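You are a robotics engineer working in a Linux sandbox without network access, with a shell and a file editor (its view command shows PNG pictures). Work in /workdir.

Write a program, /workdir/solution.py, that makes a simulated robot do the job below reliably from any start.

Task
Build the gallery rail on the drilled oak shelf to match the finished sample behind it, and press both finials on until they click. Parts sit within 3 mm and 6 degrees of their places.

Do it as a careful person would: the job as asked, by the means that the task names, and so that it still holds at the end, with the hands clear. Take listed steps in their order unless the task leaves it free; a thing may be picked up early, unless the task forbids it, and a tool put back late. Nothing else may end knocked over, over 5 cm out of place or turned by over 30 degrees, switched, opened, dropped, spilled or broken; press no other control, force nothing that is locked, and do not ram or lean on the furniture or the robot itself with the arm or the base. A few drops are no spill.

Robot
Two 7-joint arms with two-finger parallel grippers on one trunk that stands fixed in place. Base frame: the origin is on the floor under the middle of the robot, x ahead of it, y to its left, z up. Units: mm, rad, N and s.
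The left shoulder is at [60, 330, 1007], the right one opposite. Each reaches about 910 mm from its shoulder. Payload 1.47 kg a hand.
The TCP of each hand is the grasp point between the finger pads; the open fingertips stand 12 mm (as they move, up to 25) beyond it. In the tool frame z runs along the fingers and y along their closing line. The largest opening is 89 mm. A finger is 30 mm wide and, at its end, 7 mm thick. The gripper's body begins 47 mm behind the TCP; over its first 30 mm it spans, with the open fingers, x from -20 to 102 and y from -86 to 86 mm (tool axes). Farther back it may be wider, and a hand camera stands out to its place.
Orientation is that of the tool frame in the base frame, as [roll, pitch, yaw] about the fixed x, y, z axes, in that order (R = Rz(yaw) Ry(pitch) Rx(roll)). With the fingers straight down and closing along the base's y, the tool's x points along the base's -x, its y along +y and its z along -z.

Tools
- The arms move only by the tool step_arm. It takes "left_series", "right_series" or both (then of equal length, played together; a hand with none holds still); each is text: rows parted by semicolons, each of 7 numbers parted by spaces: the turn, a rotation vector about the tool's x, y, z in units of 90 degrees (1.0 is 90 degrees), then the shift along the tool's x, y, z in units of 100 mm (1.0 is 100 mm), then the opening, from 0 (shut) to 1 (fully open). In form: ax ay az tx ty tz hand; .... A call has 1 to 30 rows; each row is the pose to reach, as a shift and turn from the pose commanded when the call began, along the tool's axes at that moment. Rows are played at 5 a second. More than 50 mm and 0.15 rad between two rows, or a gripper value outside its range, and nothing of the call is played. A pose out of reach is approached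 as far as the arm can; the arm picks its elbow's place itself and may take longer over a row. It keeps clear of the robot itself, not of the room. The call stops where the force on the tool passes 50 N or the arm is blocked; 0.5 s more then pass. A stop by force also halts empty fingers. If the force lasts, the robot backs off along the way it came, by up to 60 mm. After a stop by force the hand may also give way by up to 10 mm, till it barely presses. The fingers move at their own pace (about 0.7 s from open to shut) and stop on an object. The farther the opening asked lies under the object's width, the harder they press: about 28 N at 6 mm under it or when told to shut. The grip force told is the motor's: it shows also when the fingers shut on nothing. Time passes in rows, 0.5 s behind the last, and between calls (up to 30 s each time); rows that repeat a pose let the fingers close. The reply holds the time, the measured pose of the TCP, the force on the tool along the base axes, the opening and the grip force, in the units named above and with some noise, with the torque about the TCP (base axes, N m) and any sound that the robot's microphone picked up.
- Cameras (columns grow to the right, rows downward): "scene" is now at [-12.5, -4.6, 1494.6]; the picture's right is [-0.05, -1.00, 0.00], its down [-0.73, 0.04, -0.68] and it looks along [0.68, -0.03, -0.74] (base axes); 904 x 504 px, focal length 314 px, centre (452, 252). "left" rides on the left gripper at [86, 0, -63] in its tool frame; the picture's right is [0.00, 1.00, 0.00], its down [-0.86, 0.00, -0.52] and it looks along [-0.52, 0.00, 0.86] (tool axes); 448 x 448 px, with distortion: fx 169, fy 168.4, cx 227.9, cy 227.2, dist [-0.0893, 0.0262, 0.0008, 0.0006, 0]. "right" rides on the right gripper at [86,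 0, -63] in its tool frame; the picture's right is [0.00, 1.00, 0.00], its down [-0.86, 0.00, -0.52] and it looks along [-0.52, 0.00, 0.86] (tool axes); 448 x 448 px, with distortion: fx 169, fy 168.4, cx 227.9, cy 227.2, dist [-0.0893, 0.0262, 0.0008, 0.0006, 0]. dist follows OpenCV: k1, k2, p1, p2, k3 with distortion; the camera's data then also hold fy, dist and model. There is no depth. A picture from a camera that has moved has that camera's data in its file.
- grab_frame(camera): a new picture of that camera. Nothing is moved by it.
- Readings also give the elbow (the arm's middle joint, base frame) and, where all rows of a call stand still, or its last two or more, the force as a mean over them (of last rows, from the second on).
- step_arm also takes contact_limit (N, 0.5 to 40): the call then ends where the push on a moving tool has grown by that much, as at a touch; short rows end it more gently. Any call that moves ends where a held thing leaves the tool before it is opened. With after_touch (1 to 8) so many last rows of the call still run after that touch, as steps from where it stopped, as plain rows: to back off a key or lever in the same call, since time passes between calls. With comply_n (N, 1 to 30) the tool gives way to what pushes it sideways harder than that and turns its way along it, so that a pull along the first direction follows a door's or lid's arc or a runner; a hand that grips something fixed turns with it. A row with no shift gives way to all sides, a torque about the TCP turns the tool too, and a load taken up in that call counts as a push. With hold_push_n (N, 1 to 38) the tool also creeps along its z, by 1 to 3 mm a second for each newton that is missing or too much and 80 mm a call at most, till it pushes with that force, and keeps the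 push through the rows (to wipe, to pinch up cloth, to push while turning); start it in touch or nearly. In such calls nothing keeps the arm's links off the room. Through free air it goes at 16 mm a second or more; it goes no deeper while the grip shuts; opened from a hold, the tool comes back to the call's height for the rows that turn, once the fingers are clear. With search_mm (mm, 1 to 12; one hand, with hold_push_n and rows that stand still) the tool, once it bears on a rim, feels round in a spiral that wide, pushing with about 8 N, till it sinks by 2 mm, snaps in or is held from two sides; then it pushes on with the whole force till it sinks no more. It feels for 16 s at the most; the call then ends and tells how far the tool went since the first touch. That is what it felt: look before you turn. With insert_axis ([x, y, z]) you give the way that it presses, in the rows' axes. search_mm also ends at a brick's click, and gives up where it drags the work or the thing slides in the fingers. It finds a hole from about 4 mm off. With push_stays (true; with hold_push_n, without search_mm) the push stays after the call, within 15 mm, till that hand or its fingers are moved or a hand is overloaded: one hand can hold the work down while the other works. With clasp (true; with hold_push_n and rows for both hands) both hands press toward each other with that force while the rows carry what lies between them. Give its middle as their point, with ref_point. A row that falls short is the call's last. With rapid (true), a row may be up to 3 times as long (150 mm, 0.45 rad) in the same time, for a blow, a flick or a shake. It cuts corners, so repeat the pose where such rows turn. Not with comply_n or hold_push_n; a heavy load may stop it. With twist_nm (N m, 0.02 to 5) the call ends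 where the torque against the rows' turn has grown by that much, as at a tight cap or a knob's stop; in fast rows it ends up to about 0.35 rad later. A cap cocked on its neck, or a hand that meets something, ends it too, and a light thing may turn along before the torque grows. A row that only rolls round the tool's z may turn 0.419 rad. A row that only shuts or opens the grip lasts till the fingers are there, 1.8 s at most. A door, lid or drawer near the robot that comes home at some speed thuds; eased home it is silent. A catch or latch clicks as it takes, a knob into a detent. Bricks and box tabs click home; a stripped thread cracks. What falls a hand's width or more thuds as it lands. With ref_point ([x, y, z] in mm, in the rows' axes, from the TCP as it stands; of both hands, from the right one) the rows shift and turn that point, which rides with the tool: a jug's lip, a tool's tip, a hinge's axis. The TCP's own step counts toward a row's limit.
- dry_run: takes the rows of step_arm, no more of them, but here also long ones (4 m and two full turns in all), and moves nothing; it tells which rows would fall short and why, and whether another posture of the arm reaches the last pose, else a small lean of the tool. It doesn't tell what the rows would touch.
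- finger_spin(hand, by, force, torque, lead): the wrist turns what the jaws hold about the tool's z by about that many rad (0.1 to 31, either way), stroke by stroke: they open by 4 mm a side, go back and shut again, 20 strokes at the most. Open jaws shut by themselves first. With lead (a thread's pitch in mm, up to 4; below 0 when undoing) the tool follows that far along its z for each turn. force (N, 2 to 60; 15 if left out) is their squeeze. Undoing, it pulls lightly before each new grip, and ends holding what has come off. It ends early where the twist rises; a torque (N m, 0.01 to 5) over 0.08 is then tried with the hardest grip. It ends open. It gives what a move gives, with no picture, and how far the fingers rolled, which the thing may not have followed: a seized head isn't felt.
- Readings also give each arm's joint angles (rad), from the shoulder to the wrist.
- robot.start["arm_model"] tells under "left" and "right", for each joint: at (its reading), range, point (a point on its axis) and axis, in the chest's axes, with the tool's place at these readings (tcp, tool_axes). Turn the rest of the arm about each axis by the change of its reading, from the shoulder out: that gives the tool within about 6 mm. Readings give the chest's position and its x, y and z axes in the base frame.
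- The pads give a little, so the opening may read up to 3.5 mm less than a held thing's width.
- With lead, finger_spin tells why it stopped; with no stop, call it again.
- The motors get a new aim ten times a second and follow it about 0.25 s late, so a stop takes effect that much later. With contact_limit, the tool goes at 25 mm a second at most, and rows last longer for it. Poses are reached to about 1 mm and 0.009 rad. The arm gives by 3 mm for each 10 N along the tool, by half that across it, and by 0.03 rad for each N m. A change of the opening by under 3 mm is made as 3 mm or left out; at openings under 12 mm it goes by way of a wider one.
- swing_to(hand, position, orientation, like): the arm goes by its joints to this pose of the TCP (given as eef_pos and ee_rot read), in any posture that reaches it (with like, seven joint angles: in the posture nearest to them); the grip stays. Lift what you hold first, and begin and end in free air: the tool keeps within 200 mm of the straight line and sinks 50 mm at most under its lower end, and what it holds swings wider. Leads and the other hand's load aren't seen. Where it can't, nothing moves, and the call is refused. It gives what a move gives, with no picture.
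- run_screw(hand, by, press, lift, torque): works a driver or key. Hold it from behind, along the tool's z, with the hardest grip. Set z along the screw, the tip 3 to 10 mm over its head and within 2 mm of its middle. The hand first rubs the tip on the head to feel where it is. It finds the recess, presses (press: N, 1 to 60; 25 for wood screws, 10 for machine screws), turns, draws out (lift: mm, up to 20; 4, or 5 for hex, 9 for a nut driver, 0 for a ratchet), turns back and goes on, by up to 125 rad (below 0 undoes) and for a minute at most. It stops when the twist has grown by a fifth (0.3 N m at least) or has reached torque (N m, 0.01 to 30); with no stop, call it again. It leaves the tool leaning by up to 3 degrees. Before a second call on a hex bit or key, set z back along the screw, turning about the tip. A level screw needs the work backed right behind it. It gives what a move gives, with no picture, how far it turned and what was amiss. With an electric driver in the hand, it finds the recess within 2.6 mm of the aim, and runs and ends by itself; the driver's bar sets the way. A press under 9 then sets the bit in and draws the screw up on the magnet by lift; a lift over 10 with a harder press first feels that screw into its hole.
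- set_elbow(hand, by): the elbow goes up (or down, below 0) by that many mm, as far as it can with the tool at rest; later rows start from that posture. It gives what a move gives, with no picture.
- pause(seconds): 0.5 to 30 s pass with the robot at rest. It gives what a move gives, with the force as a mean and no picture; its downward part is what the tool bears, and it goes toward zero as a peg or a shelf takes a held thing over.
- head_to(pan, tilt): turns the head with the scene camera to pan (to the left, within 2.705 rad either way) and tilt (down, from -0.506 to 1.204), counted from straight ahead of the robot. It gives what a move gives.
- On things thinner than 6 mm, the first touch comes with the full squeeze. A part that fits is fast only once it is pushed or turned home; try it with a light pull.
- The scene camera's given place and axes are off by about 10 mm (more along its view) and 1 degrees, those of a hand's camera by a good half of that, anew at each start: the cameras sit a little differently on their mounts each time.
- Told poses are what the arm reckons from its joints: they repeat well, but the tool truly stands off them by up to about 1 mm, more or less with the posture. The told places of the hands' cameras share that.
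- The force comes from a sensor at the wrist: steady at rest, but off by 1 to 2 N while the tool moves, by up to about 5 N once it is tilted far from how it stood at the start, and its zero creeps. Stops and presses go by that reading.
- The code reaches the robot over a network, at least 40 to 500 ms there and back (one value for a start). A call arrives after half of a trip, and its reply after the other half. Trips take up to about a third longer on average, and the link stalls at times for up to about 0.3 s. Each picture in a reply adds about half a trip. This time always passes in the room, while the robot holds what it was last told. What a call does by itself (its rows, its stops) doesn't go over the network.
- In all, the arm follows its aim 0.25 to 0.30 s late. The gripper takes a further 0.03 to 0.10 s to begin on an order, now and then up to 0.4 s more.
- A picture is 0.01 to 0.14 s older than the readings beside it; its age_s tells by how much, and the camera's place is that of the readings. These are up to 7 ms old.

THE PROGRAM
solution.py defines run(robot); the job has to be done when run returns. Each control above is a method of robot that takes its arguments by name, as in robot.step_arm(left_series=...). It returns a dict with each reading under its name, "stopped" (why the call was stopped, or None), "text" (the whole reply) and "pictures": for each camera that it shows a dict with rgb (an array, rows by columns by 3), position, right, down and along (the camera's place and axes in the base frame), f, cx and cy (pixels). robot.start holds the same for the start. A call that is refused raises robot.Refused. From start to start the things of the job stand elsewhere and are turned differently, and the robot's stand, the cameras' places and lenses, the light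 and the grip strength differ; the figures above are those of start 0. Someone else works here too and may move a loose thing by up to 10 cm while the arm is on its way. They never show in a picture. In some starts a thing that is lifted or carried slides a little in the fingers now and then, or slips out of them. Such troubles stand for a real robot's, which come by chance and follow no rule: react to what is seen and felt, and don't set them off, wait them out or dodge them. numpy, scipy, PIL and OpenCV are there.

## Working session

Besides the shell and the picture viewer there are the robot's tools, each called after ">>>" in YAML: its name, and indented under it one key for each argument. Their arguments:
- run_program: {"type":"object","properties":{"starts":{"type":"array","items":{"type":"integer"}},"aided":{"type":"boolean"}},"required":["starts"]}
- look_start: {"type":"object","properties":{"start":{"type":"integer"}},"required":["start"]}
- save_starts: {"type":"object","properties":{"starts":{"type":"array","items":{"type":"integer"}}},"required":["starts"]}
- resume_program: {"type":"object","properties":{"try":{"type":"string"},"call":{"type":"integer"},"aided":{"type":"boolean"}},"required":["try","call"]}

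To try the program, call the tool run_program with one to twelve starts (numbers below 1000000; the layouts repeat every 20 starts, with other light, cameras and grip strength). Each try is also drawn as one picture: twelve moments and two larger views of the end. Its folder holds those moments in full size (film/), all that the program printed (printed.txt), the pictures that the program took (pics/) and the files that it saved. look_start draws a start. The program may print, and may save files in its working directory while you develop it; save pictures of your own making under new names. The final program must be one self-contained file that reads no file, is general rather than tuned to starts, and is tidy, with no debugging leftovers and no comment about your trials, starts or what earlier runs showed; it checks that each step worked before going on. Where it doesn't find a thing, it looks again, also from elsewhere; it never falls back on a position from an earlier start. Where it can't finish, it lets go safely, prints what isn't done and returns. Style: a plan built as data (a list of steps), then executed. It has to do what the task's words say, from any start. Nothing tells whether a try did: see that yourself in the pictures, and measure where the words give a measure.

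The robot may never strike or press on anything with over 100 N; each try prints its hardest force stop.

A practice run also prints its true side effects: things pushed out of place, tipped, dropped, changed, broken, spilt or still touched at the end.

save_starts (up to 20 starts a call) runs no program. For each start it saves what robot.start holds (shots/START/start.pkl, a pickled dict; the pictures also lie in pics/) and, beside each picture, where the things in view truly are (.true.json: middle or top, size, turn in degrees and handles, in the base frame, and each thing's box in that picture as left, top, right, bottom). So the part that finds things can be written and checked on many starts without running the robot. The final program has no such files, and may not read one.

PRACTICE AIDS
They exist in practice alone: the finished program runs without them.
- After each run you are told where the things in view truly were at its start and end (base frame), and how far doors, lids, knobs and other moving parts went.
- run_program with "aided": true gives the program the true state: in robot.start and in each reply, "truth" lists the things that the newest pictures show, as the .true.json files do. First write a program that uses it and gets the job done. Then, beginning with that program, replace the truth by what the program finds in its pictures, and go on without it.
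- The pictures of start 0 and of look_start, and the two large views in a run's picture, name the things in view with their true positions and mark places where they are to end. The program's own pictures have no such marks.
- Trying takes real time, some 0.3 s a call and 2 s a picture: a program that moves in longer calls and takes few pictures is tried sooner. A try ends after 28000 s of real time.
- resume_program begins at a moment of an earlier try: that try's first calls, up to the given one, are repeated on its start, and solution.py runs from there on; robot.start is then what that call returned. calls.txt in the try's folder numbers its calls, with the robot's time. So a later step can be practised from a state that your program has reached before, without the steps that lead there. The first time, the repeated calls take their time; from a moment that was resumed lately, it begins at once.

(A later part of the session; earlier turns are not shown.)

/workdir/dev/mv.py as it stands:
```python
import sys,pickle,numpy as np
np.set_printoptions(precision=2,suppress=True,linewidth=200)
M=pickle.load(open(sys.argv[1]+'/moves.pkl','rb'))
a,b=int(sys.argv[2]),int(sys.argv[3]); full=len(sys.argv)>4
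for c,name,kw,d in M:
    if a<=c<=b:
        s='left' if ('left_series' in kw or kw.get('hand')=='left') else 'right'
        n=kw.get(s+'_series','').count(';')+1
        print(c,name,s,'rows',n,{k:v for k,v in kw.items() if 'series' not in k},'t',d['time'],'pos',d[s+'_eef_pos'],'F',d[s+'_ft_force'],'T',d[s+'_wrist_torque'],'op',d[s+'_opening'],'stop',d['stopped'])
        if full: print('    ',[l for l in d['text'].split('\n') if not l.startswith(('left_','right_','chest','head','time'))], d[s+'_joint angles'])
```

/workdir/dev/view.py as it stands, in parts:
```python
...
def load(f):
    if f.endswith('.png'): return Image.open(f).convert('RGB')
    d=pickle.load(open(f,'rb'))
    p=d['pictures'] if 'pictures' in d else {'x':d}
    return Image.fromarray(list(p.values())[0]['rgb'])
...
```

```bash
cd /workdir/runs; f(){ grep -v 'refresh \(rack\)' $1/log.txt | awk -v a=$2 -v b=$3 '{c=substr($1,3)+0; if(c>=a&&c<=b)print}' | cut -c1-200; }; f 023_start54 370 720 | grep -v 'touch \|there?\|press' | head -90
```

```text
[c370 v77 t690] in hand [-0.06 -0.16 -0.    0.01 -0.27  0.01] 0.94 at [858.39 145.8  784.19]
[c372 v78 t693] refresh shelf [ 0.   -0.26  0.14  0.01 -0.01  0.07] 1.00
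[c376 v78 t700] flat off by 0.21
[c378 v78 t702] put [0. 0.] from [ 0.02 -0.17 14.19 -0.04 -0.04 -0.28]
[c380 v78 t707] put at [ 0.16  0.3  -0.09  0.09 -0.07 -0.24] 12.50
[c384 v79 t713] ===== stand a spindle 0.23 left [724.63 370.78 780.67] [59.87 20.    0.  ] grip [-4.28 -7.42 56.53] 29.00 -> [809.18 120.11 783.69] [-19.56  20.13   0.01]
[c391 v80 t725] gripped 12.70 [ 0.1 -0.8 -0.3] [-0.15 -0.16  0.26 -0.06 -0.23 -0.1 ]
[c394 v81 t730] in hand [-0.18 -0.14 -0.14  0.15 -0.16  0.06] 0.94 at [832.83 227.53 784.39]
[c396 v82 t733] refresh shelf [-0.38  0.09 -0.08  0.11 -0.04 -0.18] 1.00
[c400 v82 t740] flat off by -0.11
[c410 v82 t750] put [0. 0.] from [-0.36 -0.2  14.    0.13  0.11  0.15]
[c412 v82 t755] put at [ 0.17 -0.02 -0.1   0.13  0.11  0.15] 12.70
[c416 v83 t760] ===== stand a post 0.00 left [724.73 406.98 787.67] [ 9.89 12.    0.  ] grip [-5.14 -0.91 48.54] 36.00 -> [795.95 191.03 790.67] [-9.73 12.13  0.01]
[c423 v84 t771] gripped 19.20 [ 0.4 -0.4 -0.6] [-0.26  0.05  0.57 -0.04 -0.08  0.04]
[c426 v85 t776] in hand [-0.15  0.1  -0.06  0.01 -0.15 -0.  ] 0.99 at [807.45 238.58 791.19]
[c428 v86 t778] refresh shelf [ 0.09 -0.04 -0.05 -0.   -0.    0.16] 1.00
[c432 v86 t785] flat off by -0.05
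[c436 v86 t789] put [0. 0.] from [-0.04  0.1  14.1   0.06 -0.11  0.07]
[c438 v86 t794] put at [ 0.06  0.03  0.3   0.06 -0.11  0.07] 19.20
[c442 v87 t800] ===== lay a short rail 4.63 right [ 749.66 -309.85  746.96] [-2.13 15.08 -0.01] grip [-36.49  -0.    30.12] 36.00 -> [736.98  70.3  767.88] [10.42 14.87 -0.01]
[c446 v88 t811] refresh short rail [-0.45  0.11 -0.66  0.    0.   -0.  ] 0.97
[c451 v88 t818] gripped 19.90 [ 0.3 -0.2  0.7] [-0.42 -0.09  0.75 -0.13 -0.19  0.15]
[c452 v88 t819]    DEV DROP after row 2
[c453 v88 t822] TROUBLE the short rail slipped out of the fingers
[c477 v97 t859] refresh shelf [-0.37 -0.25  0.35 -0.08  0.05  0.14] 0.99
[c477 v97 t859] refresh long rail [-0.2  -0.86 -0.01 -0.01  0.01  0.19] 0.99
[c477 v97 t859] refresh short rail [-0.22  0.56  0.68  0.    0.02  0.1 ] 0.98
[c477 v97 t859] refresh finial [-0.51  0.23 -0.12  0.    0.01  5.35] 0.95
[c477 v97 t859] refresh finial [-0.31 -0.21  0.63 -0.    0.   12.3 ] 0.97
[c483 v100 t874]    fit 0.96 [  0.    -0.     1.   739.19]
[c483 v100 t874] lead short rail 0.91 [ 746.2  -302.18  741.7   177.64   -1.33] -> 1.00 [ 747.6  -302.01  746.89] [ 0. -0.  1.] 
[c483 v100 t874] FOUND short rail [ 747.6  -302.01  746.89] None
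[c483 v100 t874] ===== lay a short rail 4.53 right [ 747.6  -302.01  746.89] [-1.63 15.03 -0.01] grip [-36.49   0.    30.12] 36.00 -> [736.44  69.97 767.88] [10.57 14.87 -0.01]
[c485 v101 t880] refresh short rail [-0.43 -0.14 -0.86  0.   -0.02  0.03] 0.98
[c490 v101 t887] gripped 19.90 [ 0.5 -0.2  0.7] [ 0.01 -0.04 -0.71 -0.09 -0.04  0.01]
[c493 v102 t894] in hand [-0.22  0.15 -0.05 -0.04  0.11 -0.21] 0.99 at [604.69 201.52 778.22]
[c495 v103 t898] refresh shelf [ 0.93  0.01  1.   -0.02 -0.01 -0.04] 1.00
[c497 v103 t901] put [0. 0.] from [-0.39 -0.07  2.03 -0.03  0.28  0.17]
[c499 v103 t904] put at [ 0.57  0.62  0.18  0.09 -0.12  0.09] 19.90
[c501 v103 t906] ===== lay a short rail 2.59 left [737.37  69.98 767.88] [-169.47    0.13    0.01] grip [-10.     0.    27.09] 36.00 -> [735.44 179.48 813.82] [10.53 -0.13 -0.01]
[c506 v104 t920] refresh shelf [-0.98 -0.17  0.28  0.08  0.    0.02] 1.00
[c506 v104 t920] refresh short rail [ 0.9   1.14  0.41  0.   -0.02 -0.22] 0.99
[c513 v104 t930] gripped 19.90 [ 0.3  0.  -0.6] [-0.4  -0.66  0.31 -0.1   0.06  0.04]
[c517 v105 t940] in hand [-0.18 -0.54  1.65 -0.    1.75  0.11] 0.94 at [733.07 227.26 780.73]
[c519 v106 t944] refresh shelf [ 0.38  0.54 -0.    0.13  0.03 -0.23] 1.00
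[c522 v106 t947] put [0. 0.] from [-0.16 -0.05 28.    0.09 -0.07  0.1 ]
[c524 v106 t955] put at [-0.8   0.09  0.17  0.21  0.1   0.1 ] 19.90
[c526 v106 t958] ===== lay a short rail 5.57 right [ 725.13 -375.92  747.62] [-1.02  0.05 -0.01] grip [50.    0.   27.09] 36.00 -> [762.14 -71.33 767.91] [-169.68    0.13    0.01]
[c530 v107 t967] refresh short rail [-0.26 -0.49 -0.51  0.   -0.   -0.08] 0.90
[c536 v107 t975] gripped 19.90 [ 0.4 -0.3  1.1] [-0.23  0.41  0.06  0.1  -0.06 -0.02]
[c540 v108 t985] in hand [ 0.23  0.59 -0.43  0.01  0.06  0.03] 0.81 at [ 750.05 -238.89  759.71]
[c544 v109 t1001] refresh shelf [ 0.2   0.08  0.12 -0.07 -0.1   0.23] 1.00
[c546 v109 t1004] put [0. 0.] from [ 0.13 -0.53  4.38  0.11 -0.21  0.2 ]
[c548 v109 t1007] put at [-0.58 -0.77  0.28 -0.   -0.1   0.2 ] 19.90
[c550 v109 t1010] ===== lay a short rail 0.02 right [762.34 -71.24 767.91] [10.56 14.87 -0.01] grip [16.49 -0.   30.12] 36.00 -> [ 799.92 -174.09  813.89] [10.56 14.87 -0.01]
[c553 v110 t1019] refresh shelf [ 0.58 -0.56  0.33 -0.11 -0.04  0.02] 1.00
[c553 v110 t1019] refresh short rail [ 0.19  0.98 -0.23  0.   -0.01  0.27] 0.99
[c558 v110 t1026] gripped 19.90 [-0.2 -0.4  1.4] [ 0.37 -0.76  0.14 -0.12  0.02 -0.26]
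[c561 v111 t1030] in hand [ 0.07 -0.59 -0.23  0.13  0.05 -0.31] 0.99 at [ 800.77 -258.13  758.51]
[c563 v112 t1034] refresh shelf [ 0.01  0.01  0.22 -0.02  0.02 -0.  ] 1.00
[c569 v112 t1042] put [0. 0.] from [ 0.25 -0.02 27.13  0.06  0.06 -0.17]
[c571 v112 t1050] put at [-0.5  -0.4   0.13  0.06  0.06 -0.17] 19.90
[c573 v112 t1052] ===== lay the long rail 3.18 left [564.05  -8.6  746.98] [-98.    45.04  -0.02] grip [-115.14   -0.     30.35] 36.00 -> [828.46  13.7  813.71] [-79.42  45.01  -0.13]
[c577 v113 t1063] refresh long rail [-0.09 -0.1  -0.89  0.02 -0.   -0.17] 0.96
[c582 v113 t1071] gripped 19.90 [-0.1  0.   0.1] [-0.05 -0.06 -0.15  0.06  0.07 -0.12]
[c585 v114 t1074] in hand [-0.22 -0.05 -0.4  -0.05 -0.15  0.05] 0.96 at [671.9  -93.96 759.79]
[c587 v115 t1078] refresh shelf [ 0.63 -1.11  0.63  0.27 -0.   -0.24] 0.99
[c593 v115 t1086] put [0. 0.] from [-0.31  0.25 20.94 -0.   -0.15 -0.13]
[c595 v115 t1092] put at [-0.24  0.05  2.1   0.04  0.03 -0.15] 19.90
[c597 v115 t1095] ===== set a finial on its post 0.44 left [ 595.45 -257.63  753.11] [-47.76  20.    -0.01] grip [-7.14 -2.6  30.71] 35.00 -> [796.78 189.7  832.42] [-49.66  20.13   0.01]
[c599 v116 t1099] refresh finial [-0.31  0.53 -0.2   0.01 -0.   12.61] 0.99
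[c607 v116 t1110] gripped 18.50 [ 0.2 -0.2  0. ] [ 0.13 -0.53  0.23 -0.25 -0.01  0.14]
[c610 v117 t1118] in hand [ 0.11 -0.41  0.31  0.05 -0.12  0.01] 0.88 at [797.73 249.99 765.36]
[c612 v118 t1121] refresh shelf [-0.12  1.15  0.3  -0.    0.07  0.06] 1.00
[c614 v118 t1123] put [0. 0.] from [-0.2   0.35 13.57 -0.02 -0.16  0.04]
[c616 v118 t1128] put at [ 0.33  0.33  2.69  0.12 -0.24 -0.04] 18.50
[c628 v119 t1146]    extra {'heard': 'snap'}
[c630 v119 t1148] ===== set a finial on its post 1.01 right [ 580.64 -339.52  752.45] [-51.93  34.99   0.01] grip [-3.06  5.29 31.16] 35.00 -> [ 861.63 -163.26  832.5 ] [ 0.4  35.13  0.01]
[c634 v120 t1157] refresh finial [ 0.04  0.41 -0.18  0.01  0.01 -1.59] 0.99
[c639 v120 t1165] gripped 18.50 [ 0.4 -0.2  1.5] [ 0.52 -0.24 -0.25 -0.07  0.03 -0.2 ]
[c642 v121 t1170] in hand [ 0.11 -0.26  0.26  0.02 -0.17  0.02] 0.85 at [ 873.53 -223.06  799.07]
[c644 v122 t1173] refresh shelf [ 0.07 -0.36  0.   -0.   -0.    0.42] 0.16
[c644 v122 t1173] TROUBLE the shelf is not where it was
[c672 v131 t1221] refresh shelf [-0.91 -0.34  0.76  0.06  0.12 -0.02] 0.98
[c678 v134 t1234]    fit 0.98 [  0.     0.     1.   741.76]
[c678 v134 t1234] lead finial 0.86 [ 877.22 -218.88  739.86  156.22    0.  ] -> 1.00 [ 879.65 -220.47  753.51] [0. 0. 1.] 
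[c678 v134 t1234] FOUND finial [ 879.65 -220.47  753.51] None
[c678 v134 t1234] ===== set a finial on its post 3.54 right [ 879.65 -220.47  753.51] [47.14 42.    0.  ] grip [ 4.38 -5.21 30.69] 35.00 -> [ 860.66 -163.62  832.5 ] [-9.62 42.13  0.01]
[c680 v135 t1241] refresh finial [  0.34  -0.25  -0.13  -0.01  -0.   -15.1 ] 0.99
[c685 v135 t1249] gripped 18.50 [-0.2 -0.7  0.9] [-0.22  0.47  0.65 -0.19 -0.12  0.19]
```

```bash
cd /workdir; cat > dev/tr.py <<'E'
import pickle,sys,numpy as np
d=sys.argv[1]; pat=sys.argv[2].split(','); a,b=int(sys.argv[3]),int(sys.argv[4]); last={}
for n in range(a,b+1):
    try: r=pickle.load(open('%s/v%03d.pkl'%(d,n),'rb'))
    except FileNotFoundError: break
    T=r['truth']; T=T['things'] if isinstance(T,dict) else T
    out=[]
    for t in T:
        if any(p in t['name'] for p in pat):
            key=(t['name'],tuple(t['centre']),t.get('tilt'))
            if key not in last: last[key]=1; out.append('%s %s t%s y%s'%(t['name'].split()[-1] if 'rail' not in t['name'] else t['name'].split()[0],t['centre'],t.get('tilt'),t.get('yaw')))
    if out: print('v%d c%d'%(n,r['calls']),'; '.join(out))
E
python dev/tr.py runs/023_start54 rail,post,finial,shelf 106 140; grep 'press' runs/023_start54/log.txt | cut -c1-150
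```

```text
v106 c530 shelf [767.0, 3.0, 751.0] t0 y100.0; post [861.0, -163.0, 791.0] t0 y157.0; short [735.0, 180.0, 814.0] t0 y101.0; post [796.0, 191.0, 791.0] t0 y-110.0; short [725.0, -376.0, 747.0] t0 y-91.0; long [564.0, -8.0, 747.0] t0 y-98.0; finial [595.0, -256.0, 752.0] t0 y-71.0; finial [580.0, -339.0, 752.0] t0 y-121.0
v107 c540 short [750.0, -238.0, 760.0] t0 y100.0
v108 c544 short [762.0, -71.0, 797.0] t0 y100.0
v109 c553 short [763.0, -70.0, 768.0] t0 y101.0
v110 c561 short [800.0, -257.0, 759.0] t0 y101.0
v111 c563 short [800.0, -174.0, 867.0] t0 y101.0
v112 c577 short [801.0, -173.0, 814.0] t0 y100.0
v113 c585 long [672.0, -93.0, 760.0] t0 y-80.0
v114 c587 long [828.0, 15.0, 861.0] t0 y-79.0
v115 c599 short [800.0, -173.0, 814.0] t0 y100.0; long [829.0, 14.0, 817.0] t1 y-80.0
v116 c610 finial [796.0, 251.0, 763.0] t0 y-86.0
v117 c612 finial [797.0, 190.0, 871.0] t0 y-86.0
v118 c620 finial [796.0, 192.0, 835.0] t0 y-86.0
v119 c634 post [861.0, -162.0, 791.0] t1 y157.0; short [739.0, 182.0, 819.0] t4 y100.0; post [798.0, 192.0, 792.0] t4 y-110.0; short [800.0, -173.0, 814.0] t1 y100.0; long [830.0, 15.0, 818.0] t4 y-80.0; finial [801.0, 193.0, 834.0] t4 y-91.0
v120 c642 finial [874.0, -222.0, 799.0] t0 y-67.0
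v121 c644 finial [861.0, -163.0, 873.0] t1 y-67.0
v122 c654 short [738.0, 181.0, 819.0] t4 y100.0; post [797.0, 192.0, 791.0] t3 y-109.0; short [800.0, -174.0, 814.0] t0 y101.0; long [830.0, 15.0, 814.0] t3 y-80.0; finial [800.0, 192.0, 834.0] t3 y-91.0; finial [879.0, -220.0, 752.0] t0 y-23.0
v135 c688 post [798.0, 192.0, 791.0] t3 y-110.0; finial [873.0, -212.0, 822.0] t0 y-65.0
v136 c690 finial [861.0, -163.0, 871.0] t0 y-65.0
v137 c698 finial [861.0, -163.0, 835.0] t0 y-64.0
[c624 v119 t1140] press [-79.57   0.14  15.01] 4.00 [-0.22 -0.44  2.76] [-0.2  0.   0.1] 10.30
[c625 v119 t1141] press [-79.57   0.14  15.01] 1.00 [-0.12 -0.44  0.06] [-0.3  0.   1.2] 10.80
[c626 v119 t1142] press [-79.57   0.14  15.01] -2.00 [ 0.58 -0.24 -0.24] [-0.5 -0.1  3.3] 11.30
[c627 v119 t1144] press [-79.57   0.14  15.01] -5.00 [ 1.08 -0.24  0.16] [-1.1 -0.1  6.6] 10.30
[c628 v119 t1146] press [-79.57   0.14  15.01] -8.00 [1.38 0.06 0.46] [-1.5  0.5 11.6] 17.50
[c702 v138 t1276] press [-59.35   0.15  30.01] 4.00 [ 0.14 -0.04  2.97] [0.  0.  0.2] 10.30
[c703 v138 t1277] press [-59.35   0.15  30.01] 1.00 [ 0.54 -0.04  1.17] [-0.2  0.1  2.5] 10.30
[c704 v138 t1278] press [-59.35   0.15  30.01] -2.00 [0.74 0.36 0.87] [-0.3 -0.1  4.7] 10.80
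[c705 v138 t1279] press [-59.35   0.15  30.01] -5.00 [1.04 0.56 0.37] [-0.3  0.1  6.8] 10.80
[c706 v138 t1281] press [-59.35   0.15  30.01] -8.00 [ 0.84 -1.04  0.37] [-1.2 -0.2  9.5] 10.10
```

```bash
cd /workdir; python dev/tr.py runs/023_start43 shelf 0 140; grep -n 'refresh shelf\|TROUBLE\|=====\|DROP' runs/023_start43/log.txt | awk '/refresh shelf/{s=$0; gsub(/.*shelf \[/,"",s); split(s,a," "); if (a[1]*a[1]+a[2]*a[2]>2) print; next} {print}' | cut -c1-200 | tail -22
```

```text
v0 c6 shelf [729.0, -3.0, 751.0] t0 y99.0
v81 c420 shelf [734.0, 0.0, 751.0] t0 y101.0
60:[c136 v44 t262] ===== stand a post 2.27 left [676.18 457.52 788.  ] [59.94  5.   -0.  ] grip [-1.1  -1.89 49.  ] 36.00 -> [643.83 166.29 790.82] [-11.44   4.95  -0.  ]
82:[c182 v48 t335] ===== stand a post 0.07 right [642.98 166.64 790.82] [38.49 19.95 -0.  ] grip [ 7.36  4.27 47.59] 36.00 -> [ 816.82 -171.38  790.91] [ 8.49 19.95 -0.  ]
94:[c212 v52 t386] ===== stand a spindle 1.72 left [723.98 349.82 781.  ] [70.06 41.   -0.  ] grip [ -5.62 -15.44  51.9 ] 29.00 -> [ 756.18 -180.74  783.86] [-21.48  40.95  -0.  ]
105:[c245 v56 t443] ===== stand a spindle 1.68 left [676.12 349.57 781.01] [50.01 41.   -0.  ] grip [-10.56 -12.58  51.9 ] 29.00 -> [ 807.02 -100.22  783.91] [-41.44  40.95  -0.  ]
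116:[c270 v60 t488] ===== stand a spindle 0.56 left [676.19 385.53 781.01] [50.04 27.   -0.  ] grip [-7.31 -8.71 55.31] 29.00 -> [796.15 -28.67 783.91] [-21.44  26.95  -0.  ]
127:[c297 v64 t534] ===== stand a spindle 0.15 left [676.27 421.68 781.  ] [39.96 20.   -0.  ] grip [-6.56 -5.5  56.53] 29.00 -> [785.46  42.18 783.91] [-21.57  19.95  -0.  ]
138:[c324 v68 t579] ===== stand a spindle 0.11 left [724.13 385.33 781.  ] [49.99 12.   -0.  ] grip [-3.35 -3.99 57.5 ] 29.00 -> [774.37 113.56 783.91] [-21.36  11.95  -0.  ]
149:[c349 v72 t621] ===== stand a spindle 0.10 left [724.38 421.98 781.  ] [59.97 12.   -0.  ] grip [-2.61 -4.51 57.5 ] 29.00 -> [643.39 166.17 783.82] [-11.38  11.95  -0.  ]
160:[c376 v76 t663] ===== stand a post 0.00 left [724.01 457.63 788.  ] [ 9.97 12.   -0.  ] grip [-5.14 -0.91 48.54] 36.00 -> [763.67 184.39 790.92] [-21.46  11.95  -0.  ]
173:[c404 v80 t707] ===== clear away 4.47 right [ 678.08 -221.25  747.63] [-79.  -0.  -0.] grip [-19.58  -0.    41.  ] 55.32 -> [ 615.   -150.    747.36] [55. -0.  0.]
177:[c424 v84 t746] ===== stand a spindle 1.40 right [ 607.82 -144.41  747.6 ] [ 56.47 -22.01   0.  ] grip [-23.35   0.    41.73] 29.00 -> [702.56 175.21 783.87] [78.61 67.95 -0.  ]
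181:[c436 v87 t766] refresh shelf [-0.95  1.59 -0.43  0.01  0.04  2.08] 0.99
188:[c451 v88 t790] ===== lay a short rail 2.75 right [ 763.87 -344.    746.93] [29.72 15.05  0.01] grip [-16.49   0.    30.12] 36.00 -> [703.95  67.32 767.85] [10.69 15.05  0.  ]
191:[c459 v89 t810]    DEV DROP after row 4
192:[c460 v89 t814] TROUBLE the short rail slipped out of the fingers
205:[c496 v104 t880] ===== clear away 1.40 right [ 748.71 -301.43  752.47] [18.35  4.61  0.  ] grip [-30.     0.    27.09] 36.00 -> [ 615.   -150.    746.86] [90. -0.  0.]
209:[c514 v108 t918] ===== lay a short rail 0.14 left [ 615.12 -149.84  746.88] [-89.83  15.01  -0.01] grip [-3.51 -0.   30.12] 36.00 -> [701.32 176.77 813.87] [10.62 15.05  0.  ]
217:[c535 v111 t958] ===== clear away 0.87 right [ 755.64 -265.78  746.9 ] [-1.07  0.03  0.01] grip [-10.     0.    27.09] 36.00 -> [ 635.   -300.    746.86] [90. -0.  0.]
221:[c555 v115 t1000] ===== lay a short rail 0.33 right [ 634.66 -300.24  746.91] [-89.71  14.97   0.  ] grip [-3.51 -0.   30.12] 36.00 -> [ 767.86 -176.4   813.86] [10.61 15.05  0.  ]
229:[c573 v118 t1037] ===== lay the long rail 1.59 left [552.32  -7.7  747.03] [-100.25   45.05   -0.05] grip [-43.14   0.    30.35] 36.00 -> [795.66  11.92 813.91] [-79.43  45.     0.05]
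237:[c595 v121 t1076] ===== set a finial on its post 0.26 left [ 556.94 -225.78  752.37] [-53.41  10.01  -0.01] grip [-0.75 -4.3  29.32] 35.00 -> [762.07 188.98 832.67] [-49.39   9.95  -0.  ]
255:[c628 v125 t1131] ===== set a finial on its post 0.71 right [ 555.35 -266.12  752.75] [66.58 27.99  0.01] grip [ 5.95  0.01 31.2 ] 35.00 -> [ 828.67 -165.6   832.66] [ 0.53 27.95 -0.  ]
```

```bash
cd /workdir; sed -n 173,177p runs/023_start43/log.txt | cut -c1-200; python dev/mv.py runs/023_start43 404 424 | cut -c1-170; python dev/tr.py runs/023_start43 spindle 79 83 | tail -3;  python dev/view.py runs/023_start43/v080.pkl runs/023_start43/v081.pkl -s 1.2 -c 2
```

```text
[c404 v80 t707] ===== clear away 4.47 right [ 678.08 -221.25  747.63] [-79.  -0.  -0.] grip [-19.58  -0.    41.  ] 55.32 -> [ 615.   -150.    747.36] [55. -0.  0.]
[c413 v81 t726] gripped 14.50 [-2.1 -0.7  1.2] [ 0.82  0.87  0.04 -0.09  0.   -0.1 ]
[c424 v84 t746]    fit 0.92 [ -1.    0.   -0.  747.6]
[c424 v84 t746] laid 1.00 [ 607.82 -144.41  747.6 ] [-1.  0. -0.] False
[c424 v84 t746] ===== stand a spindle 1.40 right [ 607.82 -144.41  747.6 ] [ 56.47 -22.01   0.  ] grip [-23.35   0.    41.73] 29.00 -> [702.56 175.21 783.87] [78.61 67.95 -0.  ]
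405 step_arm left rows 2 {} t 711.9 pos [758.1, 187.0, 925.0] F [-0.8, -0.4, 0.5] T [0.06, -0.09, 0.02] op 88.7 stop None
406 swing_to left rows 1 {'hand': 'left', 'position': [430.1, 449.8, 987.1], 'orientation': [3.141592653589793, 0, 0], 'like': [-0.3, -0.3, 0.0, 2.3, 0.0, 1.1, -0.3]} t 7
407 step_arm right rows 16 {} t 718.2 pos [690.1, -233.8, 822.8] F [0.2, 0.6, 0.8] T [-0.09, 0.02, -0.01] op 88.7 stop None
409 step_arm right rows 3 {} t 719.9 pos [690.1, -233.9, 822.8] F [-0.2, 0.8, 0.6] T [-0.12, -0.03, -0.01] op 55.9 stop None
410 step_arm right rows 3 {} t 721.2 pos [690.6, -234.2, 796.3] F [0.2, 0.5, 0.2] T [-0.07, 0.02, -0.02] op 55.9 stop None
411 step_arm right rows 1 {} t 722.1 pos [690.5, -234.1, 788.3] F [0.2, 0.6, 0.7] T [-0.1, 0.03, -0.01] op 55.9 stop None
412 step_arm right rows 5 {'contact_limit': 6} t 723.8 pos [690.3, -234.0, 767.3] F [0.3, 0.7, 0.2] T [-0.11, 0.05, -0.01] op 55.9 stop None
413 step_arm right rows 4 {} t 725.6 pos [689.7, -235.1, 767.5] F [-2.1, -0.7, 1.2] T [-0.16, 0.12, 0.05] op 14.5 stop None
414 step_arm right rows 6 {'contact_limit': 10} t 727.5 pos [690.8, -234.9, 796.2] F [0.5, 0.4, 0.0] T [-0.07, 0.08, -0.02] op 14.5 stop None
415 step_arm right rows 26 {} t 733.5 pos [615.4, -132.4, 782.0] F [0.5, 0.6, 0.1] T [-0.1, 0.07, -0.02] op 14.5 stop None
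416 step_arm right rows 18 {'contact_limit': 3} t 736.2 pos [615.6, -132.3, 766.9] F [0.3, 1.1, 0.9] T [-0.15, 0.02, -0.01] op 14.5 stop stopped in row 10 (right hand): t
417 step_arm right rows 4 {} t 737.9 pos [615.6, -132.4, 766.9] F [0.2, 1.1, 0.1] T [-0.17, 0.02, -0.01] op 30.4 stop None
418 step_arm right rows 1 {} t 738.8 pos [614.8, -132.8, 811.3] F [-0.2, 0.3, 0.1] T [-0.08, -0.02, -0.02] op 30.4 stop None
419 step_arm right rows 12 {} t 741.9 pos [574.4, -133.6, 867.2] F [0.5, 0.9, 0.2] T [-0.14, 0.07, -0.04] op 88.7 stop None
421 step_arm right rows 7 {} t 744.2 pos [506.9, -171.6, 868.2] F [0.7, 1.1, 0.2] T [-0.15, 0.1, -0.05] op 88.7 stop None
423 step_arm right rows 7 {} t 746.5 pos [572.4, -204.4, 867.1] F [0.2, 0.7, 0.4] T [-0.11, 0.04, -0.04] op 88.7 stop None
v79 c404 spindle [785.0, 42.0, 784.0] t0 y-152.0; spindle [796.0, -30.0, 784.0] t0 y-161.0; spindle [807.0, -100.0, 784.0] t0 y180.0; spindle [678.0, -222.0, 748.0] t90 y-134.0; spindle [643.0, 166.0, 784.0] t0 y-161.0; spindle [774.0, 113.0, 784.0] t0 y-160.0; spindle [756.0, -181.0, 784.0] t0 y178.0; spindle [697.0, -190.0, 784.0] t0 y180.0
v81 c420 spindle [788.0, 46.0, 784.0] t0 y-150.0; spindle [802.0, -25.0, 784.0] t0 y-158.0; spindle [815.0, -95.0, 784.0] t0 y-179.0; spindle [607.0, -145.0, 747.0] t90 y-33.0; spindle [642.0, 166.0, 784.0] t0 y-159.0; spindle [775.0, 117.0, 784.0] t0 y-158.0; spindle [767.0, -177.0, 784.0] t0 y178.0; spindle [708.0, -189.0, 784.0] t0 y-180.0
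```

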